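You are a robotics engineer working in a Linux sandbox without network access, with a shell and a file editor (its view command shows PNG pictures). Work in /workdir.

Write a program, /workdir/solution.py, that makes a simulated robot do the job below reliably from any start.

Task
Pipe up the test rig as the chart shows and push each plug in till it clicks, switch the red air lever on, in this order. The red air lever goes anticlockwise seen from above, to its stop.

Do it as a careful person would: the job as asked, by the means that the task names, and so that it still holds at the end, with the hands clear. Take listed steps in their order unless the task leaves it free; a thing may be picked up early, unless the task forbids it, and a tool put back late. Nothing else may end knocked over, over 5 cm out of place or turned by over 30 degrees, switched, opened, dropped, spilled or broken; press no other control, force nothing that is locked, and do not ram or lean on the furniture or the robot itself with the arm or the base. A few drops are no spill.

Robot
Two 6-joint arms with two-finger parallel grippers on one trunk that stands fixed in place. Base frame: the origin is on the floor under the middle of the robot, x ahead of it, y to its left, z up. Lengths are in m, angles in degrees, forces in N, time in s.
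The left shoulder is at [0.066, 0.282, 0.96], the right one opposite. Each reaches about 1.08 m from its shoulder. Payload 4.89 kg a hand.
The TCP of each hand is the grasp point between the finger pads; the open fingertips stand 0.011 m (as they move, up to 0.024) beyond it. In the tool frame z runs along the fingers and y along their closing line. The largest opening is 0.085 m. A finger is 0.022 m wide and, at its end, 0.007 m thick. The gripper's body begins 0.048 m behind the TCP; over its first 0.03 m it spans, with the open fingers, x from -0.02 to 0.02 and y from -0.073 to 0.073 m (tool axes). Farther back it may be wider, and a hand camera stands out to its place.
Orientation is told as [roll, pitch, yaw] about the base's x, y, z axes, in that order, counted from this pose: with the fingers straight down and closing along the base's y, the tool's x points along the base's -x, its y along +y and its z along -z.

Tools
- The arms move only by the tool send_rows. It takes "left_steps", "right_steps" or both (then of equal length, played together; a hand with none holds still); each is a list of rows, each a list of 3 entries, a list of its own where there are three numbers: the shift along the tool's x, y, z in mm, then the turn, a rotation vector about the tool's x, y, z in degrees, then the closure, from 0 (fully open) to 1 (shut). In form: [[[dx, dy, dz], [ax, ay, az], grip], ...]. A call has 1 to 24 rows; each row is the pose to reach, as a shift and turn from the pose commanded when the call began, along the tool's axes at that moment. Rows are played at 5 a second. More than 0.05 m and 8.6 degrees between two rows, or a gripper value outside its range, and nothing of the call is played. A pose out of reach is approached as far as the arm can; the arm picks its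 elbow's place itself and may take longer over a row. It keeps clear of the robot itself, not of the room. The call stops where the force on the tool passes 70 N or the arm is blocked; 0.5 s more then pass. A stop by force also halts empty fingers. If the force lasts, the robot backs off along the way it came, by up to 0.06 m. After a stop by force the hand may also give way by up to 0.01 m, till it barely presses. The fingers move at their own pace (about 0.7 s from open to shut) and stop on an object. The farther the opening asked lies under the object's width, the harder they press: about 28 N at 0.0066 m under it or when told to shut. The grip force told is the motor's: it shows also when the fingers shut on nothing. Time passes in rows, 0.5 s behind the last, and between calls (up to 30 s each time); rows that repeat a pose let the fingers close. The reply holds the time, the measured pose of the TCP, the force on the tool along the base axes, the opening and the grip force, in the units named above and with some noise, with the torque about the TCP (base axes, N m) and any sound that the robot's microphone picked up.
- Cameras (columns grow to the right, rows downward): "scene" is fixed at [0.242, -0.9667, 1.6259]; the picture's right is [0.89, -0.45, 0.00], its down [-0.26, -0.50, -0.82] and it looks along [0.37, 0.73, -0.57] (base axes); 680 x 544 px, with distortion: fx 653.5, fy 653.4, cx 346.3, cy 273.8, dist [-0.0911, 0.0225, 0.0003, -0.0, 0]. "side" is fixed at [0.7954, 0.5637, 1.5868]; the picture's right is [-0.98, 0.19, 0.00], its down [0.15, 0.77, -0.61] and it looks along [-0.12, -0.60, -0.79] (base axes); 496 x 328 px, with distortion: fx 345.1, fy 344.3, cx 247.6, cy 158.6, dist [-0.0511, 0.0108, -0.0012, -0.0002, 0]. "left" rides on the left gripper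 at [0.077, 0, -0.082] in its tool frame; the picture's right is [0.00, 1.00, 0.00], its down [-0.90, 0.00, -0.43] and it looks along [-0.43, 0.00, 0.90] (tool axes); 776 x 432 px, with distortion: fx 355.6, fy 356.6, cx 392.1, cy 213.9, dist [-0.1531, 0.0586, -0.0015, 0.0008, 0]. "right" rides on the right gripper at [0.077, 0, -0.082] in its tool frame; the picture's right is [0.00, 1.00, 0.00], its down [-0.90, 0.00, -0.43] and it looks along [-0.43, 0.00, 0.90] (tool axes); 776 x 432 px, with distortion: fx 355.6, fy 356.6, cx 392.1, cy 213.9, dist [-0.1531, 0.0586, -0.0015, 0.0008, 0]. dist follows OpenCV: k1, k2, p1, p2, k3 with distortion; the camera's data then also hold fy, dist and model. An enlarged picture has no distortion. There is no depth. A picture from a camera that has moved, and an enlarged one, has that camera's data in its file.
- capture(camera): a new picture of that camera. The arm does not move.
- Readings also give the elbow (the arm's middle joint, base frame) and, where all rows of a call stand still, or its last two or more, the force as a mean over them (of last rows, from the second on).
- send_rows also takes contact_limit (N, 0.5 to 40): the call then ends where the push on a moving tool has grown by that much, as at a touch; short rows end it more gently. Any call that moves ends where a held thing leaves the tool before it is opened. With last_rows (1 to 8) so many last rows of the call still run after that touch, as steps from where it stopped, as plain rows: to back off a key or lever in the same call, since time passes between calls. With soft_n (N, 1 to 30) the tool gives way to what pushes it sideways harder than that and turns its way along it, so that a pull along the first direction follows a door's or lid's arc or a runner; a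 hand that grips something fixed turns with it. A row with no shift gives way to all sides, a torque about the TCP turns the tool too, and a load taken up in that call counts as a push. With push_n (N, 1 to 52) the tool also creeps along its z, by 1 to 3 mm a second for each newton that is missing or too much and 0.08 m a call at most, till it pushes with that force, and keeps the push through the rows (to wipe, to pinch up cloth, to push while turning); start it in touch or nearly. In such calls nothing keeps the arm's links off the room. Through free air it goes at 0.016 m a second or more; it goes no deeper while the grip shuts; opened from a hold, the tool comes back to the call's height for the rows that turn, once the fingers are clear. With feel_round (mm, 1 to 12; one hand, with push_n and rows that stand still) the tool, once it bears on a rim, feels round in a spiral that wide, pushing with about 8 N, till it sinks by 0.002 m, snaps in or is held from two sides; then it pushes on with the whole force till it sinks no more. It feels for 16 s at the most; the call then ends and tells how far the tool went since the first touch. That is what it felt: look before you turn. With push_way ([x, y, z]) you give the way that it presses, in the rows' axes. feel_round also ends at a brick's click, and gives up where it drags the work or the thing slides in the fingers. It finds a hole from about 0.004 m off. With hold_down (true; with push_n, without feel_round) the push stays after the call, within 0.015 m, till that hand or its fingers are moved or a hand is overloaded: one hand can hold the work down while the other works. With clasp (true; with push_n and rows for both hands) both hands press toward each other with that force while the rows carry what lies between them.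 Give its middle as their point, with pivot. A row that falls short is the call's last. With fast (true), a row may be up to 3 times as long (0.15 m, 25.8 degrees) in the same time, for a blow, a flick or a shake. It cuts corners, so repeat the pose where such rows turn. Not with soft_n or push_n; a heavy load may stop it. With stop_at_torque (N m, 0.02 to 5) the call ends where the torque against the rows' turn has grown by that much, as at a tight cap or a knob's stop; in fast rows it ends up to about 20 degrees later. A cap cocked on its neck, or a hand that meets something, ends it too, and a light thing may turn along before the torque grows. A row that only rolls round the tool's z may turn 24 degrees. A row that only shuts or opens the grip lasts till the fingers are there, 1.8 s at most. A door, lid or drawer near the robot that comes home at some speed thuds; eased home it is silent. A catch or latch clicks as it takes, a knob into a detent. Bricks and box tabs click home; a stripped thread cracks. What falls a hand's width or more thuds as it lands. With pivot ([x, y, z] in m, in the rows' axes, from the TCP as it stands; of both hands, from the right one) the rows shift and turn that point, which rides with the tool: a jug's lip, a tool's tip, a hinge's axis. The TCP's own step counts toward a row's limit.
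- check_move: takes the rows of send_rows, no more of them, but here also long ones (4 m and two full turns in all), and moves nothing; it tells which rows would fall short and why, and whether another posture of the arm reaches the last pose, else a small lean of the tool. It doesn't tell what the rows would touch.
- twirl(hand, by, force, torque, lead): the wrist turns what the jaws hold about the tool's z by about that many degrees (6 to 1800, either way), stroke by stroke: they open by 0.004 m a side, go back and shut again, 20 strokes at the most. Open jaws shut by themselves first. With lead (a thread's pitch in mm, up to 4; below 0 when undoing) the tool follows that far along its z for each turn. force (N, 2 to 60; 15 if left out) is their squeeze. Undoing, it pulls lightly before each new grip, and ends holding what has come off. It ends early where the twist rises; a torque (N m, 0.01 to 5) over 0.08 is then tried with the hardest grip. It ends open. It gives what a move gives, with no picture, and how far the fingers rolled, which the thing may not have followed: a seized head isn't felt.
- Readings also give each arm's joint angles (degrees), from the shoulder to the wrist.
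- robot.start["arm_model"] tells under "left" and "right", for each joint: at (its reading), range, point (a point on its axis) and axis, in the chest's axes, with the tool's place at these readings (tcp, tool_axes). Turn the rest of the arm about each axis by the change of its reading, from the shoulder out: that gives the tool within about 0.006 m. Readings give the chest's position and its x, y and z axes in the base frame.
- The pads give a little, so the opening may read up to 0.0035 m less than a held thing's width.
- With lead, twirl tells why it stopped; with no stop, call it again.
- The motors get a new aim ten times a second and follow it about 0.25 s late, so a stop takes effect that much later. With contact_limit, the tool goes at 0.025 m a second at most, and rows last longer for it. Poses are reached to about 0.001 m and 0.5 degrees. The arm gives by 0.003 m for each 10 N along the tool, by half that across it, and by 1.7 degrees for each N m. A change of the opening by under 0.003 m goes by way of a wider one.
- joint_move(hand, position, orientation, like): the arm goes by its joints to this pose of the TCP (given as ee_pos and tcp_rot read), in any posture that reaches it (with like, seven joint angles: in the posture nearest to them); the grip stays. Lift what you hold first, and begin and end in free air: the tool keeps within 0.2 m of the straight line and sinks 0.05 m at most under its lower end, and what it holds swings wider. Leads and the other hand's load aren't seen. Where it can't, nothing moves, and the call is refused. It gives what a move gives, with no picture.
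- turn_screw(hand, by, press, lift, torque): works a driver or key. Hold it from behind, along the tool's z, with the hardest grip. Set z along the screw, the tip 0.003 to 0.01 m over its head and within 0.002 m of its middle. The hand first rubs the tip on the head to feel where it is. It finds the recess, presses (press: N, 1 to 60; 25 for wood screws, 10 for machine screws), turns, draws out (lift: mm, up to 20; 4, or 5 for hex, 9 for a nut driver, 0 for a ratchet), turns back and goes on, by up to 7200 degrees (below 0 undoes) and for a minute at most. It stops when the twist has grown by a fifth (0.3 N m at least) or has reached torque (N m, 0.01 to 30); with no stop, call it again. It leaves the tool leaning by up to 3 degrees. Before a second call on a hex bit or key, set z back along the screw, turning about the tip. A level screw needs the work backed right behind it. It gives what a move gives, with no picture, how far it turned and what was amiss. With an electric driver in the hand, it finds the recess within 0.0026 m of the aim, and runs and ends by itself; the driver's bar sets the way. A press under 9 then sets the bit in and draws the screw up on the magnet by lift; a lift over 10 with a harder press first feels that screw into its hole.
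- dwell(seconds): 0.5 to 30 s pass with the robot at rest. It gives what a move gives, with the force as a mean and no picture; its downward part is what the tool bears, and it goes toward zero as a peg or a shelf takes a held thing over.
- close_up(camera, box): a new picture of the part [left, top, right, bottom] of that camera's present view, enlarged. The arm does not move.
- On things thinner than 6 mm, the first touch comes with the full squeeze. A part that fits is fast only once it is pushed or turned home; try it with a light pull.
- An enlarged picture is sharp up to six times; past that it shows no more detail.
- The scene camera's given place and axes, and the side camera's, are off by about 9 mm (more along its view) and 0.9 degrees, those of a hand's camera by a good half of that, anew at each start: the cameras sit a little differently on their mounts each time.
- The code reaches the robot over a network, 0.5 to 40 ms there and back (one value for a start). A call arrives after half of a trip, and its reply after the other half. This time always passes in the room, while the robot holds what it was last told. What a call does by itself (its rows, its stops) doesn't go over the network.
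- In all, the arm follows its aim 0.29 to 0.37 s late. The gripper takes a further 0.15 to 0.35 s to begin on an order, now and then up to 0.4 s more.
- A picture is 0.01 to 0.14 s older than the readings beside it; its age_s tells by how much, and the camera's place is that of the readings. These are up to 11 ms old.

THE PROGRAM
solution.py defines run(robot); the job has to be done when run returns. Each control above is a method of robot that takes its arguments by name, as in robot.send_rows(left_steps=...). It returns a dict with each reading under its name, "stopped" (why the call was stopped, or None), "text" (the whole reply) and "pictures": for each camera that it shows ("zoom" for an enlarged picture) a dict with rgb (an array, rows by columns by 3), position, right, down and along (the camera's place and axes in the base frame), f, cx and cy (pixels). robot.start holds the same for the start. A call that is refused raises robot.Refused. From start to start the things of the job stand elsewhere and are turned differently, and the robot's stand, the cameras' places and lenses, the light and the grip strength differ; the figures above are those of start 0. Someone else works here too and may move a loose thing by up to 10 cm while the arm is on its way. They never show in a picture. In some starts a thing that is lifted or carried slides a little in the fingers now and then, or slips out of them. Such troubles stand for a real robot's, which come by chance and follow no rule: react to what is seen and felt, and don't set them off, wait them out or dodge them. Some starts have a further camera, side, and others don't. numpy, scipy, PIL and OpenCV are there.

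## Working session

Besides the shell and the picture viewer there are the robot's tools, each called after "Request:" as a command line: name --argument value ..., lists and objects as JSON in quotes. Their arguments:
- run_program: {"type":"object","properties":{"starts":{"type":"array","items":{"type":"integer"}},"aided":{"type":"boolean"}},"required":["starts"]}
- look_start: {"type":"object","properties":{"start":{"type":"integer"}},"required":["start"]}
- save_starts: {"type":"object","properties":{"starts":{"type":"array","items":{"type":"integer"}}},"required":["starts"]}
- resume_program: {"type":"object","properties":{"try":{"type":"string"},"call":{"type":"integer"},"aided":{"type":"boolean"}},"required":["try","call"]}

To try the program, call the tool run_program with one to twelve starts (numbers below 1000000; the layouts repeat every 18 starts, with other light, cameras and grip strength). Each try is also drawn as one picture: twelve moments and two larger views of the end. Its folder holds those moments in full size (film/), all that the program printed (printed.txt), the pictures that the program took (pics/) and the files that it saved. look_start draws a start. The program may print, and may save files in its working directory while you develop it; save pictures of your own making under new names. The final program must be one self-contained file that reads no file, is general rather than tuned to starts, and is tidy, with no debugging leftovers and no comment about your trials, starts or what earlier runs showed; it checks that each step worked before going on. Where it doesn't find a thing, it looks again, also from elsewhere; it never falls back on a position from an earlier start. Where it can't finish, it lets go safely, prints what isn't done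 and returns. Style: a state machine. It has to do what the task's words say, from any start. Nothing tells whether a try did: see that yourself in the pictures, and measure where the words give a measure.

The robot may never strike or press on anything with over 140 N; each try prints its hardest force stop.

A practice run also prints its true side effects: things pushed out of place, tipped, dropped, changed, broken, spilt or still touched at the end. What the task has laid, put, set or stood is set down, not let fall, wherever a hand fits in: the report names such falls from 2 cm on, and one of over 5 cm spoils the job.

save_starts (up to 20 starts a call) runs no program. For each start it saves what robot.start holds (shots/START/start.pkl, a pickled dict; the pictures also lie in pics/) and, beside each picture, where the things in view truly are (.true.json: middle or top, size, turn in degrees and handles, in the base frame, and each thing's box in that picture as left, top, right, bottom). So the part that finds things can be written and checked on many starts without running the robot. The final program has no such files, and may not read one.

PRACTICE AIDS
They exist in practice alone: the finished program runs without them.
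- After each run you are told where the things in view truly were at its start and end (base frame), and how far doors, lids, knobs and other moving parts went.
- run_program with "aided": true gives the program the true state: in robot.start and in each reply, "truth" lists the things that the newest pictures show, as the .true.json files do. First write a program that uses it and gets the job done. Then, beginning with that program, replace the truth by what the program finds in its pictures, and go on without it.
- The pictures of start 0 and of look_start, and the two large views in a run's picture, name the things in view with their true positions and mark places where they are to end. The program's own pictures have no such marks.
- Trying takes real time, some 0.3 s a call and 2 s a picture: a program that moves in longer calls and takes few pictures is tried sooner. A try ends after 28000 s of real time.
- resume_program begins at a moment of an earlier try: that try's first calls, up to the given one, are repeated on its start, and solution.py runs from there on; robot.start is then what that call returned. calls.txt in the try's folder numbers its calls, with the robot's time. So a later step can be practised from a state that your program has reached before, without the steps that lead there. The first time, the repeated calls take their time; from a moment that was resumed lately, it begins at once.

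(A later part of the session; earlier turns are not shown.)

```bash
cd /workdir; cat src/70_job.py
```

```text
# ---------------------------------------------------------------- the job

@dataclasses.dataclass
class Record:
    """What has been tried with the plug that is meant for one port."""

    shifts: int = 0
    missed_pinches: int = 0
    carries: int = 0
    changes_of_hand: int = 0
    grasped_badly: bool = False


class State(enum.Enum):
    SURVEY = "find the ports and the lever, and calibrate the hand cameras"
    READ_CHART = "learn which hose joins which ports"
    CHOOSE = "find the loose plugs and choose the next"
    INSPECT = "look closely at that plug and at what lies round it"
    SHIFT = "draw a badly lying plug to a free place"
    GRASP = "take the plug"
    CARRY = "bring it before its port"
    INSERT = "push it in till it clicks"
    LET_GO = "set down whatever the hand still holds, and lift the hand"
    VERIFY = "see that the plugs sit in their ports"
    RESEAT = "push home a plug that stands out"
    SWITCH_ON = "turn the air lever to its stop"
    FINISH = "take the hands away and report"


class Job:
    """Each state is the method of its name. It returns the next state, or raises a Setback."""

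    MAX_SETBACKS = 5  # of a state that is simply tried again
    MAX_TRIES = 18  # for one hose
    TRIED_AGAIN = (State.SURVEY, State.READ_CHART, State.LET_GO, State.VERIFY, State.SWITCH_ON)

    def __init__(self, robot):
        self.hands = Hands(robot)
        self.setbacks = Counter()
        self.rig = self.bench = None
        self.links = {}  # the two ports of each colour
        self.tries = Counter()  # for each colour
        self.records = defaultdict(Record)  # for each port
        self.hand, self.plug, self.port, self.hold = HANDS[0], None, None, None
        self.grip, self.opening, self.path = None, PLUG_OPENING, None
        self.misses = 0  # close looks in a row that found nothing; the next ones are from elsewhere
        self.shut_heading, self.air_on = None, False

    def run(self):
        state = State.SURVEY
        while state is not State.FINISH:
            try:
                state = self.step(state)
            except Setback as setback:
                print(f"Could not {state.value}: {setback}.")
                state = self.after_setback(state)
        self.finish()

    def step(self, state):
        return getattr(self, state.name.lower())()

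    def after_setback(self, state):
        self.setbacks[state] += 1
        if state not in self.TRIED_AGAIN:
            return State.LET_GO
        return state if self.setbacks[state] < self.MAX_SETBACKS else State.FINISH

    # ------------------------------------------------------------ moves and looks

    def route(self, hand, pose):
        """The way to a pose that keeps over everything on the bench."""
        floor = self.rig.bench + SAFE_HEIGHT
        now = self.hands.pose(hand)
        return [shifted(end, max(0.0, floor - end.place[2]) * UP) for end in (now, pose)] + [pose]

    def parked(self, hand):
        return Pose(self.rig.point(-0.3, SIDES[hand] * (self.rig.half_length + 0.17), 0.3), leaning(5, self.rig.heading))

    def look_with_both(self, poses):
        """Opens both hands and takes them to the poses, given for the left and the right one."""
        for hand in HANDS:
            self.hands.plan_opening(hand, OPENING)
        self.hands.move_together({hand: self.route(hand, pose) for hand, pose in zip(HANDS, poses)}, rest=2)

    def go_alone(self, hand, pose, opening):
        """Takes one hand to a pose, and the other out of its way."""
        self.hands.plan_opening(hand, opening)
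        paths = {each: self.route(each, pose if each == hand else self.parked(each)) for each in HANDS}
        if not self.hands.move_together(paths, rest=2):
            self.hands.move(hand, pose, rest=2)

    def views_round(self, hand, place):
        """Three steep pictures of a place, from different sides."""
        views, twist = [], (0, 20, -20)[self.misses % 3]
        for lean, heading in ((3, 55), (-13, 0), (3, -55)):
            pose = looking_at(place, 0.27, lean, self.rig.heading + SIDES[hand] * heading + twist)
            self.go_alone(hand, pose, OPENING)
            views.append(self.hands.view(hand))
        return views

    def look_at_lever(self):
        known = self.bench.lever
        views = self.views_round(self.hand, known.pivot + 0.01 * direction(known.heading + LEVER_TRAVEL / 2))
        lever = find_lever(views, self.rig, known)
        self.misses = 0 if lever else self.misses + 1
        if lever is None:
            raise Setback("the lever is not in sight")
        return lever

    def come_down(self, pose, slack):
        """Brings the working hand gently down to a pose."""
        self.hands.move(self.hand, withdrawn(pose, 0.012), step=0.01, rest=0, contact_limit=5)
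        if distance(self.hands.pose(self.hand).place, pose.place) < 0.016:
            self.hands.move(self.hand, pose, step=0.003, contact_limit=5)
        if distance(self.hands.pose(self.hand).place, pose.place) > slack:
            raise Setback("something stopped the hand on its way down")

    def hover(self, pose, opening):
        """Takes the working hand over a pose and makes sure that the plug still lies where it did."""
        self.go_alone(self.hand, withdrawn(pose, 0.1), opening)
        self.hands.move(self.hand, withdrawn(pose, 0.07))
        view = self.hands.view(self.hand)
        if view.sample(view.clear, self.plug.middle) > 0.5 and likeness(self.plug, [view]) < 0.2:
            raise Setback("the plug no longer lies where it did")

    def holds(self, width):
        return abs(self.hands.opening(self.hand) - width) < 0.002

    def check_hold(self):
        """Sees how the plug sits in the working hand. Its range from the camera is taken to be unchanged."""
        if not self.holds(2 * BARREL_RADIUS):
            raise Setback("the fingers do not hold just the plug")
        tool, before = self.hands.pose(self.hand), self.hold
        guesses = [Hold(before.middle, before.rise + tilt).plug(self.plug.colour, tool) for tilt in (0, 12, -12)]
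        view = self.hands.close_view(self.hand, guesses[0].point([-0.04, 0.05]))
        patch = Patch(view, guesses[0], 0.008)
        plug = min((fitted(guess, [view], slack=(0.002, 0.001, 0.002, 10, 3)) for guess in guesses),
                   key=lambda plug: np.sum(patch.errors(plug) ** 2))
        self.hold = Hold.of(plug, tool)
        has_slid = distance(self.hold.middle, before.middle) > 0.003 or abs(self.hold.rise) > 10
        if has_slid or self.hold.middle[0] < AHEAD - 0.0045 or not shows_barrel(plug, [view]):
            raise Setback("the plug does not sit well in the fingers")

    def before_port(self, gap, lift=0.0):
        """The pose that sets the held plug in line with its port, with that gap between them."""
        tool = Pose(np.zeros(3), leaning(LEAN - self.hold.rise, self.rig.heading))
        tip = self.hold.plug(self.plug.colour, tool).point(TIP_END)
        return shifted(tool, self.rig.ports[self.port] - gap * self.rig.inward + lift * UP - tip)

    def gap_to_port(self):
        tip = self.hold.plug(self.plug.colour, self.hands.pose(self.hand)).point(TIP_END)
        return (self.rig.ports[self.port] - tip) @ self.rig.inward

    def push_home(self, travel):
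        """Pushes the held plug on by so much and then harder till it clicks; then eases off."""
        clicks = self.hands.sounds["snap"]
        for length in (travel + 18 * GIVE, 0.003, 0.003):
            free = self.hands.nudge(self.hand, length * self.rig.inward, step=0.002, contact_limit=30)
            push = -self.hands.force(self.hand) @ self.rig.inward
            if self.hands.sounds["snap"] > clicks or push > 23 or not free:
                break
        if push > 3:
            self.hands.nudge(self.hand, -push * GIVE * self.rig.inward, step=0.003)

    def release(self):
        if self.hands.closure[self.hand] == 1.0:
            self.hands.set_opening(self.hand, max(self.opening, self.hands.opening(self.hand) + 0.006))
        self.hands.move(self.hand, withdrawn(self.hands.pose(self.hand), 0.09), step=0.02, rest=0)

    def loose_plugs(self, colour, views, grid):
        """The more tries a hose has taken, the less like a plug a thing may look."""
        least_likeness = np.interp(self.tries[colour], (4, 12), (0.45, 0.25))
        return find_plugs(colour, views, grid, self.bench.has_room, least_likeness)

    def free_ports(self, colour):
        return [port for port in self.links[colour] if port not in self.bench.seated]

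    def hoses_to_do(self):
        return [colour for colour in self.links if self.free_ports(colour) and self.tries[colour] < self.MAX_TRIES]

    # ------------------------------------------------------------ the states

    def survey(self):
        hands, attempt = self.hands, self.setbacks[State.SURVEY]
        offset = np.array([(0, 0, 0), (0, 0.08, 0.02), (0, -0.08, 0.02), (-0.08, 0, 0.05), (0.05, 0, 0.05)][attempt])
        views = {hand: [] for hand in HANDS}

        def look(poses):
            hands.move_together({hand: [pose] for hand, pose in zip(HANDS, poses)}, rest=3)
            for hand in HANDS:
                views[hand].append(hands.view(hand))

        for ahead, height in ((0.66, 1.02), (0.68, 0.92)):
            look(Pose(offset + [ahead, SIDES[hand] * 0.18, height], leaning(25, 0)) for hand in HANDS)
        rows = {hand: longest_row(rings_in_pair(*views[hand]), 0.006) for hand in HANDS}
        if min(map(len, rows.values())) < 3:
            raise Setback("too few ports are in sight")
        rough = Rig(longest_row(np.vstack(list(rows.values())), 0.02))
        for range_, lean, heading in ((0.22, 40, 0), (0.22, 30, 35), (0.26, 5, 0), (0.22, 30, -35), (0.2, 45, -10)):
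            look(looking_at(rough.point(0, SIDES[hand] * 0.17, PORT_HEIGHT), range_, lean, rough.heading + heading)
                 for hand in HANDS)
        self.rig, hands.mounts = calibrate(views, rows)
        lever = find_lever(views["left"], self.rig) or find_lever(views["right"], self.rig)
        if lever is None:
            raise Setback("the lever is not in sight")
        hands.whites = {hand: bench_white(views[hand], self.rig) for hand in HANDS}
        self.bench = Bench(self.rig, lever)
        return State.READ_CHART

    def read_chart(self):
        rig, attempt = self.rig, self.setbacks[State.READ_CHART]
        side, lean = ((0, 30), (-0.1, 22), (0.08, 22), (-0.05, 40), (0.05, 15))[attempt]
        self.look_with_both(looking_at(rig.point(0, SIDES[hand] * 0.16, 0.055), 0.26, lean + 10, rig.heading) for hand in HANDS)
        labels = [self.hands.close_view(hand, [rig.point(0, SIDES[hand] * side, 0.06) for side in (-0.04, rig.half_length + 0.04)])
                  for hand in HANDS]
        self.go_alone("right", looking_at(rig.point(0.2, side, 0.17), 0.5, lean, rig.heading), OPENING)
        _, field = chart_rows(self.hands.view("right"), rig)
        chart = self.hands.close_view("right", field(-0.5, 2.3, -1.2, 4.8)[::8, ::8].reshape(-1, 3))
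        self.links = links_of_chart(chart, labels, rig)
        print("The chart joins these ports, counted from the right:", self.links)
        return State.CHOOSE

    def choose(self):
        rig, bench, colours = self.rig, self.bench, self.hoses_to_do()
        if not colours or self.hands.sounds["pop"]:
            return State.VERIFY
        grid = bench.grid(rig.point(-0.15, 0, 0), rig.half_length + 0.35, 0.2, 0.002)
        for depth, side, height, lean in np.roll(OVERVIEWS, -self.misses, axis=0):
            self.look_with_both(Pose(rig.point(depth, SIDES[hand] * side, height), leaning(lean, rig.heading)) for hand in HANDS)
            views = [self.hands.view(hand).leave_out(bench.lever_parts) for hand in HANDS]
            loose = {colour: self.loose_plugs(colour, views, grid)[:len(self.free_ports(colour))] for colour in colours}
            colour = self.next_hose(loose)
            if len(loose[colour]) == len(self.free_ports(colour)):
                break
        self.tries[colour] += 1 if loose[colour] else 6
        if not loose[colour]:
            print(f"No loose {colour} plug is in sight.")
            return State.VERIFY
        self.plug, self.port = self.next_plug(loose[colour], self.free_ports(colour))
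        side = rig.local(self.plug.middle)[1] + rig.local(rig.ports[self.port])[1]
        self.hand = HANDS[(side < 0.14) ^ (self.records[self.port].changes_of_hand % 2)]
        return State.INSPECT

    def next_hose(self, loose):
        """A begun hose comes first, one that resists last; else the order that hinders least."""
        costs = {(first, later): self.bench.hindrance(self.links[first], self.free_ports(later), loose[later])
                 for first, later in itertools.permutations(loose, 2)}
        order = min(itertools.permutations(loose), key=lambda order: sum(map(costs.get, itertools.combinations(order, 2))))
        return min(order, key=lambda colour: (self.tries[colour] // 6, len(self.free_ports(colour))))

    def next_plug(self, plugs, ports):
        """The right plug goes to the right port. The one that leads the way goes first, if a hand fits in."""
        plugs = sorted(plugs, key=lambda plug: self.rig.local(plug.middle)[1])
        if len(plugs) < len(ports):
            return plugs[0], min(ports, key=lambda port: distance(self.rig.ports[port], plugs[0].middle))
        leftward = (self.rig.ports[ports].mean(0) - np.mean([plug.middle for plug in plugs], 0)) @ self.rig.along > 0
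        pairs = list(zip(plugs, ports))[::-1 if leftward else 1]
        return max(pairs, key=lambda pair: self.bench.can_grasp(pair[0], self.bench.grasp_pose(pair[0])))

    def inspect(self):
        bench, record = self.bench, self.records[self.port]
        views = [view.leave_out(bench.lever_parts) for view in self.views_round(self.hand, self.plug.middle)]
        near = self.loose_plugs(self.plug.colour, views, bench.grid(self.plug.middle, 0.05, 0.05, 0.001))
        self.misses = 0 if near else self.misses + 1
        if not near:
            raise Setback("the plug no longer lies where it did")
        self.plug = min(near, key=lambda plug: distance(plug.middle, self.plug.middle))
        hose = trace_hose(self.plug, views, self.rig)
        obstacles = obstacles_round(self.plug, hose, views, self.rig)
        self.grip, self.opening = bench.plan_grasp(self.plug, obstacles, 20 + 30 * record.shifts), PLUG_OPENING
        if self.grip is not None and not record.grasped_badly:
            if self.hands.reaches(self.hand, self.grip, bench.grasp_pose(bench.seat(self.port, self.plug.colour))):
                return State.GRASP
            record.changes_of_hand += 1
        self.grip, self.opening = bench.plan_pinch(self.plug, hose, obstacles, 3 * record.missed_pinches)
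        self.path = bench.plan_shift(self.plug, self.grip, obstacles, self.port, record.shifts % 2 == 1)
        if not self.hands.reaches(self.hand, self.grip, *self.path):
            record.changes_of_hand += 1
            raise Setback("the plug is out of this hand's reach")
        return State.SHIFT

    def shift(self):
        record = self.records[self.port]
        print(f"Shifting a {self.plug.colour} plug to a free place.")
        self.hover(self.grip, self.opening)
        record.grasped_badly = False
        try:
            self.come_down(self.grip, 0.004)
            self.hands.nudge(self.hand, 0.0005 * UP, rest=0)
            self.hands.set_opening(self.hand, 0.0)
            if not self.holds(2 * (BARREL_RADIUS if self.opening == PLUG_OPENING else HOSE_RADIUS) - 0.0005):
                raise Setback("the fingers missed it")
        except Setback:
            record.missed_pinches += 1
            raise
        record.shifts += 1
        path = [shifted(pose, 0.005 * UP) for pose in (self.hands.pose(self.hand), *self.path)]
        self.hands.move(self.hand, *path, step=0.01, rest=0, contact_limit=5)
        return State.LET_GO

    def grasp(self):
        self.hover(self.grip, self.opening)
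        try:
            self.come_down(self.grip, 0.0035)
            self.hands.set_opening(self.hand, 0.0)
            self.hold = Hold.of(self.plug, self.hands.pose(self.hand))
            self.check_hold()
        except Setback:
            self.records[self.port].grasped_badly = True
            raise
        return State.CARRY

    def carry(self):
        record = self.records[self.port]
        start, end = self.hands.pose(self.hand), self.before_port(0.07, CARRY_LIFT)
        drawn = shifted(start, 0.004 * UP - 0.015 * self.plug.axis)
        clear = shifted(drawn, -max(0.0, self.rig.local(drawn.place)[0] + 0.085) * self.rig.inward)
        lifted = shifted(clear, (end.place - clear.place) * UP)
        limit = 5 + 2 * min(2, record.carries)
        record.carries += 1
        if not self.hands.move(self.hand, drawn, clear, lifted, end, step=0.015, contact_limit=limit):
            raise Setback("its hose caught on something" if self.holds(2 * BARREL_RADIUS) else "it slipped out")
        return State.INSERT

    def insert(self):
        hands, hand = self.hands, self.hand
        for _ in range(3):
            self.check_hold()
            way_in = [[self.before_port(0.018, CARRY_LIFT), self.before_port(0.014)]]
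            way_in += [[self.before_port(gap)] for gap in (0.007, 0.003, -0.007)]
            for poses in way_in:
                if not hands.move(hand, *poses, step=0.003 if len(poses) == 1 else 0.01, contact_limit=6):
                    break
            if not self.holds(2 * BARREL_RADIUS):
                raise Setback("it slipped out")
            clicks = hands.sounds["snap"]
            if abs(self.gap_to_port()) < 0.0045:
                hands.feel_round(hand, self.rig.inward, 18)
            if self.gap_to_port() < -0.0045:
                self.push_home(self.gap_to_port() + TIP_END - BARREL_HALF)
                if hands.sounds["snap"] > clicks:
                    self.bench.seated[self.port] = self.plug.colour
                    del self.records[self.port]
                    print(f"A {self.plug.colour} plug clicked into port {self.port}.")
                    self.release()
                    return State.CHOOSE
            hands.nudge(hand, min(0.0, self.gap_to_port() - 0.016) * self.rig.inward, step=0.003, rest=0)
            hands.move(hand, self.before_port(0.018, CARRY_LIFT), self.before_port(0.07, CARRY_LIFT), step=0.015)
        raise Setback("it did not click")

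    def let_go(self):
        hands, hand = self.hands, self.hand
        if hands.closure[hand] == 1.0 and hands.opening(hand) > 0.002:
            now = hands.pose(hand)
            if self.rig.local(now.place)[2] > self.rig.local(self.grip.place)[2] + 0.01:
                clear = shifted(now, -max(0.0, self.rig.local(now.place)[0] + 0.1) * self.rig.inward)
                hands.move(hand, clear, step=0.015, rest=0, contact_limit=6)
            lowest = self.bench.over_bench(shifted(hands.pose(hand), -SAFE_HEIGHT * UP), 0.001)
            hands.move(hand, lowest, step=0.004, rest=0, contact_limit=4)
        if self.rig.local(hands.pose(hand).place)[2] < 0.1:
            self.release()
        return State.CHOOSE

    def verify(self):
        rig, bench = self.rig, self.bench
        self.hands.sounds["pop"] = 0
        views = []
        for lean, heading in ((-10, 0), (3, -30)):
            self.look_with_both(looking_at(rig.point(-0.02, SIDES[hand] * 0.16, PORT_HEIGHT), 0.26, lean, rig.heading + SIDES[hand] * heading)
                                for hand in HANDS)
            views += [self.hands.view(hand) for hand in HANDS]
        gaps = {}
        for colour, ports in self.links.items():
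            for port in ports:
                found = plug_at_seat(bench.seat(port, colour), views)
                if found is None:
                    if bench.seated.pop(port, None):
                        print(f"The {colour} plug has come out of port {port}.")
                elif self.tries[colour] < self.MAX_TRIES:
                    gaps[port] = found, distance(found.middle, bench.seat(port, colour).middle)
        for port, (plug, gap) in gaps.items():
            if gap > 0.004 or port not in bench.seated:
                self.plug, self.port = plug, port
                return State.RESEAT
        if len(bench.seated) == len(rig.ports):
            return State.SWITCH_ON
        return State.CHOOSE if self.hoses_to_do() else State.FINISH

    def reseat(self):
        print(f"Pushing the {self.plug.colour} plug in port {self.port} home again.")
        self.tries[self.plug.colour] += 3
        self.hand = HANDS[int(self.rig.local(self.plug.middle)[1] < 0.07)]
        self.grip, self.opening = self.bench.grasp_pose(self.plug), PLUG_OPENING
        self.go_alone(self.hand, withdrawn(self.grip, 0.07), self.opening)
        self.come_down(self.grip, 0.004)
        self.hands.set_opening(self.hand, 0.0)
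        if self.holds(2 * BARREL_RADIUS):
            self.push_home(distance(self.plug.middle, self.bench.seat(self.port, self.plug.colour).middle))
            self.bench.seated[self.port] = self.plug.colour
        self.release()
        return State.VERIFY

    def switch_on(self):
        hands, hand = self.hands, HANDS[int(self.rig.local(self.bench.lever.pivot)[1] < 0)]
        self.hand, self.opening = hand, LEVER_OPENING
        lever = self.look_at_lever()
        if self.shut_heading is None:
            self.shut_heading = lever.heading

        def astride(turn):
            place = lever.pivot + 0.68 * HANDLE_LENGTH * direction(lever.heading + turn) + (FINGER_END - 0.008) * UP
            return Pose(place, leaning(0, lever.heading + turn + 180))

        def reached():
            return wrapped(heading_of(hands.pose(hand).place - lever.pivot) - lever.heading)

        self.go_alone(hand, withdrawn(astride(0), 0.05), self.opening)
        self.come_down(astride(0), 0.003)
        free_turn = max(0.0, LEVER_TRAVEL - 8 - wrapped(lever.heading - self.shut_heading))
        hands.move(hand, *map(astride, np.linspace(0, free_turn, 18)), rest=0, contact_limit=14)
        stopped = not hands.move(hand, *map(astride, reached() + np.arange(2, 48, 2)), contact_limit=10)
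        eased = astride(reached() - 3)
        hands.move(hand, eased, withdrawn(eased, 0.07), step=0.02)
        turned = wrapped(self.look_at_lever().heading - self.shut_heading)
        if not stopped or turned < LEVER_TRAVEL - 5:
            raise Setback(f"it has turned by {turned:.0f} degrees and is not at its stop")
        print(f"The air lever has turned by {turned:.0f} degrees to its stop.")
        self.air_on = True
        return State.FINISH

    def finish(self):
        if self.rig is not None:
            self.look_with_both(map(self.parked, HANDS))
        if not self.links:
            print("Not done: the rig or its chart could not be made out, so nothing is piped up.")
        for colour in self.links:
            if self.free_ports(colour):
                print(f"Not done: the {colour} hose is missing in ports {self.free_ports(colour)}.")
        print("Done: the rig is piped up and the air is on." if self.air_on else "Not done: the air is not switched on.")


def run(robot):
    Job(robot).run()
```

```bash
cd /workdir; cat src/10_head.py src/20_view.py src/30_rig.py
```

```text
"""Pipes up the pneumatic test rig as its chart shows, then turns the air lever to its stop.

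The job is a state machine (see Job). Lengths are in metres and angles in degrees; places are in
the base frame unless a name says otherwise.
"""
import dataclasses
import enum
import functools
import itertools
from collections import Counter, defaultdict, namedtuple

import cv2
import numpy as np
from scipy import ndimage, optimize, special
from scipy.spatial.transform import Rotation

HANDS = ("left", "right")
SIDES = {"left": 1, "right": -1}
COLOURS = ("red", "yellow", "green", "blue", "black")
# The shares of red, green and blue in each hue, where the bench counts as grey.
HUES = {"red": (0.57, 0.21, 0.22), "yellow": (0.46, 0.385, 0.155),
        "green": (0.22, 0.47, 0.31), "blue": (0.18, 0.28, 0.54)}
UP = np.array([0.0, 0.0, 1.0])

# The plugs, measured along their axis from the middle of the barrel.
BARREL_RADIUS, BARREL_HALF = 0.0064, 0.014
TIP_RADIUS, TIP_END = 0.0028, 0.026
BOOT_RADIUS, BOOT_END = 0.0039, -0.022
HOSE_RADIUS, HOSE_LENGTH = 0.002, 0.345

# The rig.
PORT_HEIGHT = 0.040  # of the ports over the bench
RING_RADIUS = 0.0065  # of the brass ring round a port
RIG_HEIGHT = 0.125
BLOCK_MARGIN = 0.032  # how far a block reaches beyond its outer ports
HANDLE_LENGTH, HANDLE_OVERHANG = 0.062, 0.008  # of the lever's handle, on either side of its pivot
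LEVER_FOOT_RADIUS = 0.026
LEVER_TRAVEL = 90.0

# The hands, in the tool frame.
OPENING = 0.085
FINGER_END, FINGER_HALF_WIDTH, FINGER_THICKNESS = 0.0244, 0.011, 0.007
CAMERA_PLACE = np.array([0.077, 0.0, -0.082])
CAMERA_AXIS = np.array([-0.432, 0.0, 0.902])
GIVE = 0.0003  # of an arm, for each newton that it pushes a plug with

# How a plug is taken and carried.
LEAN = 20.0  # of the fingers toward the plug's tip, which keeps the wrist off the rig
AHEAD, BELOW = 0.010, 0.0212  # the middle of a level plug, from the TCP
PLUG_OPENING, HOSE_OPENING, LEVER_OPENING = 0.021, 0.014, 0.026
CARRY_LIFT = 0.014  # over the ports
SAFE_HEIGHT = 0.17  # of a TCP that travels over the bench
# Where both hands look for loose plugs: depth, side and height by the rig, and lean.
OVERVIEWS = ((-0.17, 0.2, 0.31, 0), (-0.04, 0.17, 0.24, -15), (-0.26, 0.17, 0.3, -10), (-0.1, 0.36, 0.25, -5))

Pose = namedtuple("Pose", "place axes")


class Setback(Exception):
    """A step did not work; the job may try it again."""


# ---------------------------------------------------------------- geometry

def unit(vectors):
    vectors = np.asarray(vectors, float)
    return vectors / np.linalg.norm(vectors, axis=-1, keepdims=True)


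def distance(a, b):
    return np.linalg.norm(np.subtract(a, b), axis=-1)


def direction(heading, rise=0.0):
    heading, rise = np.radians([heading, rise])
    return np.array([np.cos(heading) * np.cos(rise), np.sin(heading) * np.cos(rise), np.sin(rise)])


def heading_of(vector):
    return float(np.degrees(np.arctan2(vector[1], vector[0])))


def wrapped(angle):
    return (angle + 180.0) % 360.0 - 180.0


def tool_axes(roll, pitch, yaw):
    turn = Rotation.from_euler("xyz", [roll, pitch, yaw], degrees=True)
    return turn.as_matrix() @ np.diag([-1.0, 1.0, -1.0])


def leaning(lean, heading):
    """Axes of a tool whose fingers point down and, by the lean, toward the heading."""
    return tool_axes(0.0, -lean, heading)


def shifted(pose, shift):
    return Pose(pose.place + shift, pose.axes)


def withdrawn(pose, length):
    return shifted(pose, -length * pose.axes[:, 2])


def spin(angle):
    """The matrix of an anticlockwise turn, seen from above."""
    return Rotation.from_rotvec(angle * UP, degrees=True).as_matrix()


def looking_at(target, range_, lean, heading):
    """The tool pose that has the target in the middle of the hand's picture."""
    axes = leaning(lean, heading)
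    return Pose(target - axes @ (CAMERA_PLACE + range_ * CAMERA_AXIS), axes)


def plane_grid(middle, across, down, half_width, half_height, step):
    """Points on a plane, laid out like the pixels of a picture."""
    columns = np.arange(-round(half_width / step), round(half_width / step) + 1) * step
    rows = np.arange(-round(half_height / step), round(half_height / step) + 1) * step
    return middle + columns[None, :, None] * across + rows[:, None, None] * down


def nearest_to_rays(origins, rays):
    """The point nearest to all rays, and its largest distance from one of them."""
    across = np.eye(3) - rays[:, :, None] * rays[:, None, :]
    point = np.linalg.lstsq(across.sum(0), np.einsum("nij,nj->i", across, origins), rcond=None)[0]
    return point, np.linalg.norm(np.cross(point - origins, rays), axis=1).max()


def ramp(values, low, high):
    return np.clip((values - low) / (high - low), 0.0, 1.0)


# ---------------------------------------------------------------- pictures

class View:
    """A picture of a hand camera, with the geometry that links its pixels to the room."""

    def __init__(self, picture, hand, tool, opening, mount, white):
        self.rgb = (picture["rgb"] / white).astype(np.float32)
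        self.hand, self.tool, self.opening = hand, tool, opening
        self.lens = np.array([[picture["f"], 0.0, picture["cx"]],
                              [0.0, picture.get("fy", picture["f"]), picture["cy"]],
                              [0.0, 0.0, 1.0]])
        self.distortion = np.array(picture.get("dist", np.zeros(5)), float)
        told_axes = np.array([picture["right"], picture["down"], picture["along"]]).T
        self.told = Pose(np.array(picture["position"]), Rotation.from_matrix(told_axes).as_matrix())
        self.remount(mount)
        self.clear = np.ones(self.rgb.shape[:2], np.float32)  # 0 where a known thing is in the way
        self.leave_out(tool.place + corners @ tool.axes.T for corners in finger_hulls(opening))

    def remount(self, mount):
        """Corrects the camera's told pose by a shift and a turn in its own axes."""
        self.place = self.told.place + self.told.axes @ mount[:3]
        self.axes = self.told.axes @ Rotation.from_rotvec(mount[3:]).as_matrix()

    def pixels(self, points):
        local = (np.asarray(points) - self.place) @ self.axes
        depth = np.maximum(local[..., 2], 1e-3)
        x, y = np.clip(local[..., 0] / depth, -3, 3), np.clip(local[..., 1] / depth, -3, 3)
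        k1, k2, p1, p2, k3 = self.distortion
        r2 = x * x + y * y
        gain = 1 + r2 * (k1 + r2 * (k2 + r2 * k3))
        column = x * gain + 2 * p1 * x * y + p2 * (r2 + 2 * x * x)
        row = y * gain + 2 * p2 * x * y + p1 * (r2 + 2 * y * y)
        return np.stack([column, row], -1) * self.lens.diagonal()[:2] + self.lens[:2, 2]

    def rays(self, pixels):
        flat = cv2.undistortPointsIter(np.array(pixels, float).reshape(-1, 1, 2), self.lens,
                                       self.distortion, None, None, (3, 30, 1e-9))[:, 0]
        return unit(np.c_[flat, np.ones(len(flat))] @ self.axes.T)

    def sample(self, image, points, outside=0.0):
        """The values of an image of this view where the points appear."""
        shape, count = np.shape(points)[:-1], np.size(points) // 3
        pixels = self.pixels(points).astype(np.float32).reshape(-1, 2)
        table = np.pad(pixels, ((0, 256 - count % 256), (0, 0))).reshape(-1, 256, 2)
        values = cv2.remap(image, table, None, cv2.INTER_LINEAR, borderValue=(outside,) * 3)
        return values.reshape(-1, *image.shape[2:])[:count].reshape(shape + image.shape[2:])

    def leave_out(self, bodies):
        """Marks the parts of the picture that convex bodies, given by their corners, cover."""
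        for corners in bodies:
            cv2.fillConvexPoly(self.clear, cv2.convexHull(self.pixels(corners).round().astype(np.int32)), 0.0)
        return self

    def masks(self):
        """For each colour, how surely each pixel has it, from 0 to 1."""
        tint = (self.rgb + 2) / (self.rgb + 2).sum(2, keepdims=True) - 1 / 3
        strength = np.linalg.norm(tint, axis=2) + 1e-6
        masks = {}
        for colour, hue in HUES.items():
            hue = np.float32(hue) - 1 / 3
            part = tint @ hue / np.linalg.norm(hue)
            masks[colour] = ramp(part / np.linalg.norm(hue), 0.25, 0.65) * ramp(part / strength, 0.86, 0.93)
        light = self.rgb.max(2)
        usual = np.percentile(light[self.clear > 0], 70)
        lit = self.clear * (light > 0.5 * usual) * (strength < 0.05) + np.float32(0.01)
        window = (round(self.lens[0, 0] / 8),) * 2
        background = cv2.blur(lit * np.where(lit > 0.5, light, usual), window) / cv2.blur(lit, window)
        coolness = 3 * (tint[..., 2] - tint[..., 0])  # a shadow keeps the bench's warm tint, a black thing does not
        masks["black"] = ramp(self.rgb[..., 0] / background - coolness, 0.62, 0.36) * ramp(strength, 0.11, 0.07)
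        return {colour: mask * self.clear for colour, mask in masks.items()}


def finger_hulls(opening):
    """The corners of convex bodies that enclose the fingers and their links, in the tool frame."""
    half, end = opening / 2, FINGER_END - 0.0134 * (opening / OPENING) ** 3
    pad = [(FINGER_HALF_WIDTH, y, z) for y, z in
           ((half, end), (half + 0.008, end), (half, end - 0.04), (half + 0.024, end - 0.04), (half + 0.014, end - 0.008))]
    link = [(x, y, z) for x, y, z in
            ((0.02, half, end - 0.04), (0.02, half + 0.024, end - 0.034), (0.02, 0.01, -0.06), (0.02, 0.075, -0.06))]
    return [np.array([(front * x, side * y, z) for x, y, z in part for front in (1, -1)])
            for part in (pad, link) for side in (1, -1)]


# ---------------------------------------------------------------- the ports

def ring_scores(view, grid, step):
    """How much the picture looks like a port's brass ring round each point of an upright grid."""
    reach = round(1.6 * RING_RADIUS / step)
    offsets = np.arange(-reach, reach + 1) * step
    radii = np.hypot(offsets[None], offsets[:, None])
    ring = np.exp(-((radii - RING_RADIUS) / 0.0018) ** 2).astype(np.float32)
    brass = view.sample(view.rgb[..., 0] - view.rgb[..., 2], grid)
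    likeness = cv2.matchTemplate(brass, ring, cv2.TM_CCOEFF_NORMED)
    contrast = cv2.matchTemplate(brass, ring, cv2.TM_CCOEFF) / (ring.var() * ring.size)
    return np.pad(likeness * (contrast > 12), reach)


def spot_rings(view):
    """The rings in a picture, each as a point whose range is guessed from its size."""
    step, found = 0.001, []
    for ahead in 0.15 * 1.15 ** np.arange(7):
        grid = plane_grid(view.place + ahead * np.array([1.0, 0.0, -1.1]), direction(90), UP,
                          2.0 * ahead, 0.9 * ahead, step)
        scores = ring_scores(view, grid, step)
        peaks = (scores > 0.6) & (scores == ndimage.maximum_filter(scores, 15))
        found += zip(scores[peaks], grid[peaks])
    rings = []
    for _, point in sorted(found, key=lambda pair: -pair[0]):
        if all(distance(unit(point - view.place), unit(ring - view.place)) > 0.03 for ring in rings):
            rings.append(point)
    return rings


def pin_ring(view, guess, along, reach):
    """The exact pixel of a ring that lies within reach of a guessed place, or None."""
    step, half = 0.0004, 1.6 * RING_RADIUS + reach
    grid = plane_grid(guess, along, UP, half, half, step)
    scores = ring_scores(view, grid, step)
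    row, column = np.unravel_index(scores.argmax(), scores.shape)
    near = scores[row - 1:row + 2, column - 1:column + 2]
    if scores.max() < 0.7 or near.min() <= 0:
        return None
    sideways, upward = ((a - c) / (2 * (a - 2 * b + c)) for a, b, c in (near[1], near[:, 1]))
    return view.pixels(grid[row, column] + step * (sideways * along + upward * UP))


def rings_in_pair(first, second):
    """The places of the rings that two pictures from different heights both show."""
    places, origins = [], np.array([first.place, second.place])
    for guesses in itertools.product(spot_rings(first), spot_rings(second)):
        point, miss = nearest_to_rays(origins, unit(guesses - origins))
        ratios = distance(point, origins) / distance(guesses, origins)
        if miss < 0.002 and np.abs(ratios - 1).max() < 0.25:
            places.append(point)
    return places


def longest_row(points, tolerance):
    """The largest part of the points that lies on one level line, from right to left."""
    best = np.empty((0, 3))
    points = np.reshape(points, (-1, 3))
    for a, b in itertools.combinations(points, 2):
        if distance(a, b) > 0.05:
            on_line = np.linalg.norm(np.cross(points - a, unit((b - a) * [1, 1, 0])), axis=1) < tolerance
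            best = max(best, points[on_line], key=len)
    return best[np.argsort(best[:, 1])]


def merged(points, tolerance):
    """The points, with those that lie close together replaced by their mean."""
    groups = []
    for point in points:
        group = next((g for g in groups if distance(g[0], point) < tolerance), None)
        if group is None:
            groups.append([point])
        else:
            group.append(point)
    return np.array([np.mean(group, 0) for group in groups])


def adjust(views, ports, mounts, reach):
    """Fits the ports' places and the cameras' mounts to the rings in the pictures.

    Returns the ports that at least three pictures show, the mounts and the misfit in pixels.
    """
    if len(ports) < 3:
        raise Setback("too few ports are in sight")
    along = unit((ports[-1] - ports[0]) * [1, 1, 0])
    sightings = []
    for view in views:
        view.remount(mounts[view.hand])
        pins = {i: pin_ring(view, port, along, reach) for i, port in enumerate(ports)}
        seen = [i for i, pin in pins.items() if pin is not None]
        sightings.append((view, seen, np.reshape([pins[i] for i in seen], (-1, 2))))

    def unpack(values):
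        return dict(zip(HANDS, values[:12].reshape(2, 6))), values[12:].reshape(-1, 3)

    def errors(values):
        new_mounts, new_ports = unpack(values)
        parts = []
        for view, seen, pins in sightings:
            view.remount(new_mounts[view.hand])
            parts.append((view.pixels(new_ports[seen]) - pins).ravel())
        parts.append((new_ports[:, 2] - new_ports[:, 2].mean()) / 0.0005)
        parts.append(values[:12] / np.tile([0.03] * 3 + [0.05] * 3, 2))
        return np.concatenate(parts)

    start = np.concatenate([mounts[hand] for hand in HANDS] + [ports.ravel()])
    fit = optimize.least_squares(errors, start, loss="soft_l1", f_scale=0.3, x_scale=0.001)
    misfit = np.abs(errors(fit.x)).mean()
    mounts, ports = unpack(fit.x)
    times_seen = Counter(i for _, seen, _ in sightings for i in seen)
    return ports[[times_seen[i] >= 3 for i in range(len(ports))]], mounts, misfit


class Rig:
    """The row of ports, and the frame that it gives to the bench."""

    def __init__(self, ports):
        self.ports = ports
        self.middle = (ports[0] + ports[-1]) / 2
        line = np.linalg.svd((ports - ports.mean(0)) * [1, 1, 0])[2][0]
        self.along = line * np.sign(line[1])
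        self.inward = np.cross(self.along, UP)
        self.heading = heading_of(self.inward)
        self.bench = ports[:, 2].mean() - PORT_HEIGHT
        self.origin = np.array([*self.middle[:2], self.bench])
        self.half_length = distance(ports[0], ports[-1]) / 2

    def point(self, depth, side, height):
        """The place so far behind the ports' faces, left of their middle and over the bench."""
        return self.origin + depth * self.inward + side * self.along + height * UP

    def local(self, points):
        """Depth, side and height of the points."""
        return np.moveaxis((points - self.origin) @ np.array([self.inward, self.along, UP]).T, -1, 0)


def calibrate(views, rows):
    """The rig and the cameras' mounts, from each hand's pictures and its rough row of ports."""
    mounts, ports = {hand: np.zeros(6) for hand in HANDS}, []
    for hand, row in rows.items():
        for reach in (0.014, 0.004):
            row, fit, _ = adjust(views[hand], row, mounts, reach)
            mounts[hand] = fit[hand]
        ports += list(row)
    ports = longest_row(merged(ports, 0.01), 0.005)
    ports, mounts, misfit = adjust(views["left"] + views["right"], ports, mounts, 0.004)
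    if len(ports) != 2 * len(COLOURS) or misfit > 0.5:
        raise Setback("the pictures do not agree on two ports for each hose")
    return Rig(ports), mounts


def bench_white(views, rig):
    """The tint that the bench has in these pictures."""
    grid = plane_grid(rig.point(-0.08, 0, 0), rig.along, rig.inward, rig.half_length, 0.05, 0.005)
    colours = np.vstack([view.sample(view.rgb, grid)[view.sample(view.clear, grid) > 0.99] for view in views])
    return np.median((colours + 1) / (colours + 1).mean(1, keepdims=True), axis=0)
```

```bash
cd /workdir; cat src/40_plugs.py src/45_room.py src/50_chart.py
```

```text
# ---------------------------------------------------------------- the plugs

class Plug(namedtuple("Plug", "colour middle axis")):
    """A plug: the middle of its barrel, and the axis that points to its tip."""

    @property
    def heading(self):
        return heading_of(self.axis)

    @property
    def rise(self):
        return float(np.degrees(np.arcsin(self.axis[2])))

    def point(self, along):
        return self.middle + np.multiply.outer(along, self.axis)

    def sections(self):
        """Colour, rear and front end, and rear and front radius of each part, from the hose to the tip."""
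        return ((self.colour, BOOT_END - 0.008, BOOT_END, HOSE_RADIUS, HOSE_RADIUS),
                ("black", BOOT_END, -BARREL_HALF, 0.75 * BOOT_RADIUS, BOOT_RADIUS),
                (self.colour, -BARREL_HALF, BARREL_HALF, BARREL_RADIUS, BARREL_RADIUS),
                ("yellow", BARREL_HALF, TIP_END, TIP_RADIUS, TIP_RADIUS))

    def silhouettes(self, origin, rays, blur):
        """How much each ray from the origin sees of each section, from 0 to 1."""
        cosine = rays @ self.axis
        sine = np.sqrt(np.maximum(1 - cosine ** 2, 1e-6))
        offset = origin - self.middle
        beside = rays @ np.cross(self.axis, offset) / sine
        along = (offset @ self.axis - cosine * (rays @ offset)) / sine
        shares = []
        for _, rear, front, *radii in self.sections():
            radius = np.interp(along / sine, (rear, front), radii)
            cap = np.abs(cosine) * np.sqrt(np.maximum(radius ** 2 - beside ** 2, 0) + 1e-7)
            beyond = np.abs(along - sine * (rear + front) / 2) - sine * (front - rear) / 2 - cap
            shares.append(special.expit(-np.maximum(np.abs(beside) - radius, beyond) / blur))
        free = np.ones(len(rays))
        for share in shares if offset @ self.axis < 0 else shares[::-1]:
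            share *= free
            free -= share
        return shares


class Hold(namedtuple("Hold", "middle rise")):
    """How a plug sits in the fingers: its middle from the TCP and its tilt, at the usual lean and heading 0."""

    @classmethod
    def of(cls, plug, tool):
        level = tool.axes @ leaning(LEAN, 0).T
        return cls((plug.middle - tool.place) @ level * [1, 0, 1], np.degrees(np.arcsin(plug.axis @ level[:, 2])))

    def plug(self, colour, tool):
        level = tool.axes @ leaning(LEAN, 0).T
        return Plug(colour, tool.place + level @ self.middle, level @ direction(0, self.rise))


class Patch:
    """The part of a picture round a plug, as rays with their colours."""

    def __init__(self, view, plug, margin):
        self.origin = view.place
        sight = unit(plug.middle - view.place)
        across = unit(np.cross(sight, plug.axis))
        along = np.cross(across, sight)
        half_length = TIP_END * (along @ plug.axis) + BARREL_RADIUS * abs(sight @ plug.axis)
        self.pixel = max(distance(plug.middle, view.place) / view.lens[0, 0], margin / 12)
        grid = plane_grid(plug.middle, across, along, BARREL_RADIUS + margin, half_length + margin, self.pixel)
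        masks = {colour: view.sample(mask, grid).ravel() for colour, mask in view.masks.items()}
        shown = {plug.colour, "black", "yellow"}
        others = np.max([masks[colour] for colour in COLOURS if colour not in shown], axis=0)
        self.weights = view.sample(view.clear, grid).ravel() * (1 - others / 2)  # other things may cover it
        self.masks = {colour: masks[colour] for colour in shown}
        self.rays = unit(grid - view.place).reshape(-1, 3)

    def errors(self, plug):
        errors = {colour: mask.copy() for colour, mask in self.masks.items()}
        for section, share in zip(plug.sections(), plug.silhouettes(self.origin, self.rays, self.pixel / 2)):
            errors[section[0]] -= share
        if plug.colour != "black":
            errors["black"] /= 2  # shadows look black too
        return np.concatenate([error * self.weights for error in errors.values()]) * self.pixel * 1000

    def tally(self, plug):
        """For the boot, barrel, tip and surroundings: the area in sight, and that with the part's colour."""
        hose, *parts = plug.silhouettes(self.origin, self.rays, self.pixel / 4)
        parts.append(1 - hose - sum(parts))
        colours = ("black", plug.colour, "yellow", plug.colour)
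        return self.pixel ** 2 * np.array([(part @ self.weights, part @ (self.weights * self.masks[colour]))
                                           for part, colour in zip(parts, colours)]).T


def likeness(plug, views):
    """How much the pictures look like this plug, from 0 to 1."""
    in_sight, coloured = sum(Patch(view, plug, 0.004).tally(plug) for view in views)
    boot, barrel, tip, round_it = coloured / (in_sight + np.array([5e-6, 3e-5, 5e-6, 1e-5]))
    ends = {"black": tip, "yellow": boot}.get(plug.colour, max(boot, tip))
    return (barrel - round_it) * (0.4 + 0.6 * ramp(ends, 0.1, 0.5))


def shows_barrel(plug, views):
    """Whether the pictures have the plug's colour over most of its barrel."""
    in_sight, coloured = sum(Patch(view, plug, 0.004).tally(plug) for view in views)
    return coloured[1] > 0.5 * in_sight[1]


def fitted(guess, views, slack=(0.01, 0.01, 0.005, 10, 20), margins=(0.012, 0.005)):
    """The plug near the guess whose outline fits the pictures best.

    The slack tells how far off the guess may be: ahead, sideways, upward, in rise and in heading.
    """
    left = unit(np.cross(UP, guess.axis))
    frame = np.array([guess.axis, left, np.cross(guess.axis, left)]).T

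    def moved(change):
        change = (change - 1) * slack
        turn = Rotation.from_rotvec(frame[:, 1:] @ change[3:], degrees=True)
        return Plug(guess.colour, guess.middle + frame @ change[:3], turn.apply(guess.axis))

    def errors(change):
        plug = moved(change)
        return np.concatenate([patch.errors(plug) for patch in patches] + [2 * (change - 1)])

    change = np.ones(5)
    for margin in margins:
        patches = [Patch(view, moved(change), margin) for view in views]
        change = optimize.least_squares(errors, change, ftol=1e-3, max_nfev=20).x
    return moved(change)


def agreement(views, colour, points):
    """How surely the points have the colour, in the mean over the pictures that show them."""
    seen = sum(view.sample(view.clear, points) for view in views)
    return sum(view.sample(view.masks[colour], points) for view in views) / (seen + 0.1)


def thick_spots(colour, views, grid):
    """The places at or over a level grid where something of the colour is thicker than a hose."""
    step = distance(grid[0, 0], grid[0, 1])
    disc = cv2.getStructuringElement(cv2.MORPH_ELLIPSE, (2 * round(0.0045 / step) + 1,) * 2).astype(np.float32)
    lifts = np.array([0.0, 0.009, 0.018, 0.028])
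    scores = np.array([cv2.filter2D(agreement(views, colour, grid + lift * UP), -1, disc / disc.sum())
                       - 2 * lift for lift in lifts])
    scores = ndimage.gaussian_filter(scores, (0, 0.003 / step, 0.003 / step))
    apart = round(0.016 / step)
    peaks = (scores > 0.45) & (scores == ndimage.maximum_filter(scores, (7, apart, apart)))
    layers, rows, columns = np.nonzero(peaks)
    return (grid[rows, columns] + lifts[layers, None] * UP)[np.argsort(-scores[peaks])]


def rough_plug(colour, views, spot):
    """The level plug round a thick spot whose parts best have their colours."""
    axes = np.array([direction(heading) for heading in range(0, 360, 10)])
    middles = spot + np.linspace(-0.009, 0.009, 7)[:, None, None] * axes

    def have(part_colour, *alongs):
        points = middles[..., None, :] + np.array(alongs)[:, None] * axes[:, None]
        return agreement(views, part_colour, points.reshape(-1, len(alongs), 3)).mean(1)

    scores = 2 * have(colour, -0.011, -0.005, 0.005, 0.011) + have("black", -0.019) + have("yellow", 0.02, 0.023)
    shift, turn = np.unravel_index(scores.argmax(), middles.shape[:2])
    return Plug(colour, middles[shift, turn], axes[turn])


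def find_plugs(colour, views, grid, has_room, least_likeness):
    """The plugs of a colour on or over a level grid, where there is room for one; low and sure ones first."""
    found = []
    for spot in list(filter(has_room, thick_spots(colour, views, grid)))[:8]:
        plug = rough_plug(colour, views, spot)
        if likeness(plug, views) > 0.15:
            plug = fitted(plug, views)
            found.append((likeness(plug, views), plug))
    plugs = []
    for score, plug in sorted(found, key=lambda pair: 8 * pair[1].middle[2] - pair[0]):
        is_new = all(distance(plug.middle, other.middle) > 0.011 for other in plugs)
        if score > least_likeness and is_new and has_room(plug.middle):
            plugs.append(plug)
    return plugs


def plug_at_seat(seat, views):
    """The plug that sits in a port, home or not, or None if the port is empty."""
    views = sorted(views, key=lambda view: distance(view.place, seat.middle))[:2]
    plug = fitted(seat, views, slack=(0.005, 0.0005, 0.0005, 1, 1))
    gap = (seat.middle - plug.middle) @ seat.axis
    if not shows_barrel(plug, views) or distance(plug.middle, seat.point(-gap)) > 0.005:
        return None
    return Plug(seat.colour, seat.point(-max(gap, 0.0)), seat.axis)


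# ---------------------------------------------------------------- the room round a plug

def trace_hose(plug, views, rig):
    """Points along the hose from the plug backward, as far as the pictures show it."""
    step, floor = 0.005, rig.bench + HOSE_RADIUS
    points, heading, unseen = [plug.point(BOOT_END)], plug.heading + 180, 0
    choices = np.array(list(itertools.product(np.arange(-40, 41, 5), np.arange(-36, 37, 12))))
    while len(points) < 30 and unseen < 4:
        ways = np.array([direction(heading + turn, rise) for turn, rise in choices])
        ahead = points[-1] + step * np.array([1, 2, 3])[:, None] * ways[:, None]
        ahead[..., 2] = np.maximum(ahead[..., 2], floor)
        seen = agreement(views, plug.colour, ahead)
        best = np.argmax(seen @ [0.4, 0.35, 0.25] - np.abs(choices) @ [0.003, 0.001] - 10 * ahead[:, 0, 2])
        unseen = 0 if seen[best, 0] > 0.5 else unseen + 1
        heading += choices[best, 0]
        points.append(ahead[best, 0])
    return np.array(points[:len(points) - unseen])


def obstacles_round(plug, hose, views, rig):
    """The points near a plug, other than itself and its traced hose, that no picture shows empty."""
    step = 0.002
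    level = plane_grid(plug.point(-0.03), rig.along, rig.inward, 0.11, 0.11, step).reshape(-1, 3)
    level = level[rig.local(level)[0] < -0.004] * [1, 1, 0]
    points = np.vstack([level + (rig.bench + height) * UP for height in np.arange(step, 0.065, step)])
    for view in views:
        filled = cv2.dilate(np.max([*view.masks.values(), 1 - view.clear], axis=0), np.ones((3, 3)))
        points = points[view.sample(filled, points, outside=1.0) > 0.4]
    own = [(point, BARREL_RADIUS + 0.001) for point in plug.point(np.linspace(-0.012, 0.012, 13))]
    own += [(point, BOOT_RADIUS) for point in (*plug.point(np.linspace(BOOT_END, TIP_END - 0.002, 24)), *hose)]
    votes = np.zeros((len(COLOURS), len(points)))
    for view in views:
        sights = unit(points - view.place)
        on_own = np.any([np.linalg.norm(np.cross(sights, point - view.place), axis=1) < radius
                         for point, radius in own], axis=0)
        for row, colour in zip(votes, COLOURS):
            may_be_own = on_own & (colour in (plug.colour, "black", "yellow"))
            row += (view.sample(view.masks[colour], points) > 0.7) & ~may_be_own
    return points[votes.max(0) >= 2]


def crowding(pose, opening, obstacles):
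    """How many of the points lie between the fingers, or in their way to the pose."""
    x, y, z = ((obstacles - pose.place) @ pose.axes).T
    half_width = opening / 2 + FINGER_THICKNESS + 0.2 * (FINGER_END - z)
    return np.count_nonzero((np.abs(x) < FINGER_HALF_WIDTH + 0.001) & (np.abs(y) < half_width) & (z < FINGER_END))


# ---------------------------------------------------------------- the chart

Word = namedtuple("Word", "ink aspect")


def bar_ends(mask):
    """The left and right ends of the thin, nearly level bars in a mask, the longest first."""
    strokes = [cv2.line(np.zeros((25, 61), np.uint8), (0, 12 - drop), (60, 12 + drop), 1, 2)
               for drop in range(-9, 10, 3)]
    solid = np.max([cv2.morphologyEx(np.uint8(mask > 0.5), cv2.MORPH_OPEN, stroke) for stroke in strokes], axis=0)
    labels, count = ndimage.label(solid)
    columns, found = np.arange(mask.shape[1]), []
    for label in range(1, count + 1):
        y, x = np.nonzero(labels == label)
        rows = np.polyval(np.polyfit(x, y, 1), columns)
        runs, _ = ndimage.label(ndimage.map_coordinates(mask, [rows, columns], order=1) > 0.5)
        ends = np.flatnonzero(runs == runs[round(x.mean())])[[0, -1]]
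        if np.std(y - rows[x]) < np.ptp(x) / 40:
            found.append(np.c_[ends, rows[ends]])
    return sorted(found, key=lambda ends: ends[0, 0] - ends[1, 0])


def chart_rows(view, rig):
    """Finds the chart by its five coloured bars.

    Returns their colours from the top down, and a function that gives the points of a field of the
    chart, counted in bar lengths from the bars' left ends and in rows from the first bar.
    """
    step = 0.0006
    grid = plane_grid(rig.point(0.18, 0, 0.13), -rig.along, -direction(rig.heading, 70), 0.4, 0.16, step)
    bars = {colour: bar_ends(view.sample(view.masks[colour], grid)) for colour in COLOURS}
    if not all(bars.values()):
        raise Setback("the chart's bars are not all in sight")
    usual = np.median([bars[colour][0][:, 0] for colour in HUES], axis=0)
    bars = {colour: min(found, key=lambda ends: np.abs(ends[:, 0] - usual).sum()) for colour, found in bars.items()}
    colours = sorted(COLOURS, key=lambda colour: bars[colour][:, 1].mean())
    corners = np.array([(end, row) for row in range(len(colours)) for end in (0, 1)], np.float32)
    warp, fits = cv2.findHomography(corners, np.vstack([bars[colour] for colour in colours]), cv2.RANSAC, 3.0)
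    if warp is None or fits.sum() < len(corners) - 2:
        raise Setback("the chart's bars do not line up")

    def field(left, right, top, bottom):
        box = np.array([[left, top], [right, top], [left, bottom], [right, bottom]])
        a, b, c, d = cv2.perspectiveTransform(box[None], warp)[0]
        x = np.linspace(0, 1, round(2 * distance(a, b)))[None, :, None]
        y = np.linspace(0, 1, round(2 * distance(a, c)))[:, None, None]
        pixels = (a + x * (b - a)) * (1 - y) + (c + x * (d - c)) * y
        return grid[0, 0] + pixels @ np.array([grid[0, 1] - grid[0, 0], grid[1, 0] - grid[0, 0]])

    return colours, field


def last_word(view, points, light):
    """The last word that is written, in light or in dark letters, on an upright field of points."""
    grey = view.sample(view.rgb.mean(2), points) * (1 if light else -1)
    ground, letter = np.percentile(grey, [25, 96])
    ink = ramp(grey, ground, letter + 1e-3)
    labels, _ = ndimage.label(ink > 0.55)
    rim = np.concatenate([labels[0], labels[-1], labels[:, 0], labels[:, -1]])
    letters = [label for label, (rows, _) in enumerate(ndimage.find_objects(labels), 1)
               if label not in rim and rows.stop - rows.start > len(ink) / 6]
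    if not letters:
        return None
    y, x = np.nonzero(np.isin(labels, letters))
    slope = min(np.linspace(-0.08, 0.08, 33), key=lambda slope: np.ptp(y - slope * x)) * (len(letters) > 1)
    columns = np.unique(x)
    spaces = np.flatnonzero(np.diff(columns) > 0.5 * np.ptp(y - slope * x))
    columns = np.arange(columns[spaces[-1] + 1] if len(spaces) else columns[0], columns[-1] + 1)
    level = (y - slope * x)[x >= columns[0]]
    rows = np.arange(level.min(), level.max() + 0.5)[:, None] + slope * columns
    word = ndimage.map_coordinates(ink, np.broadcast_arrays(rows, columns), order=1)
    small = ndimage.gaussian_filter(cv2.resize(word, (72, 20), interpolation=cv2.INTER_AREA), 1.3)
    return Word(unit((small - small.mean()).ravel()), word.shape[1] / word.shape[0])


def word_likeness(first, second):
    if first is None or second is None:
        return 0.0
    return first.ink @ second.ink - 0.5 * abs(np.log(first.aspect / second.aspect))


def links_of_chart(chart_view, label_views, rig):
    """For each colour, the numbers of the two ports whose labels its row of the chart names."""
    colours, field = chart_rows(chart_view, rig)
    names = []
    for row in range(len(colours)):
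        names.append(last_word(chart_view, field(-0.25, 0.0, row - 0.68, row + 0.32), light=True))
        names.append(last_word(chart_view, field(1.02, 2.04, row - 0.56, row + 0.26), light=False))
    likenesses = np.zeros((len(names), len(rig.ports)))
    for number, port in enumerate(rig.ports):
        half_width = min(0.025, np.sort(distance(rig.ports, port))[1] / 2)
        points = plane_grid(port + 0.021 * UP, -rig.along, -UP, half_width, 0.01, 0.0002)
        for view, light in itertools.product(label_views, (True, False)):
            label = last_word(view, points, light)
            likenesses[:, number] = np.maximum(likenesses[:, number], [word_likeness(name, label) for name in names])
    rows, ports = optimize.linear_sum_assignment(likenesses, maximize=True)
    if np.sort(likenesses[rows, ports])[1] < 0.75:
        raise Setback("the chart's names do not match the ports' labels")
    return {colour: sorted(pair) for colour, pair in zip(colours, ports.reshape(-1, 2).tolist())}
```

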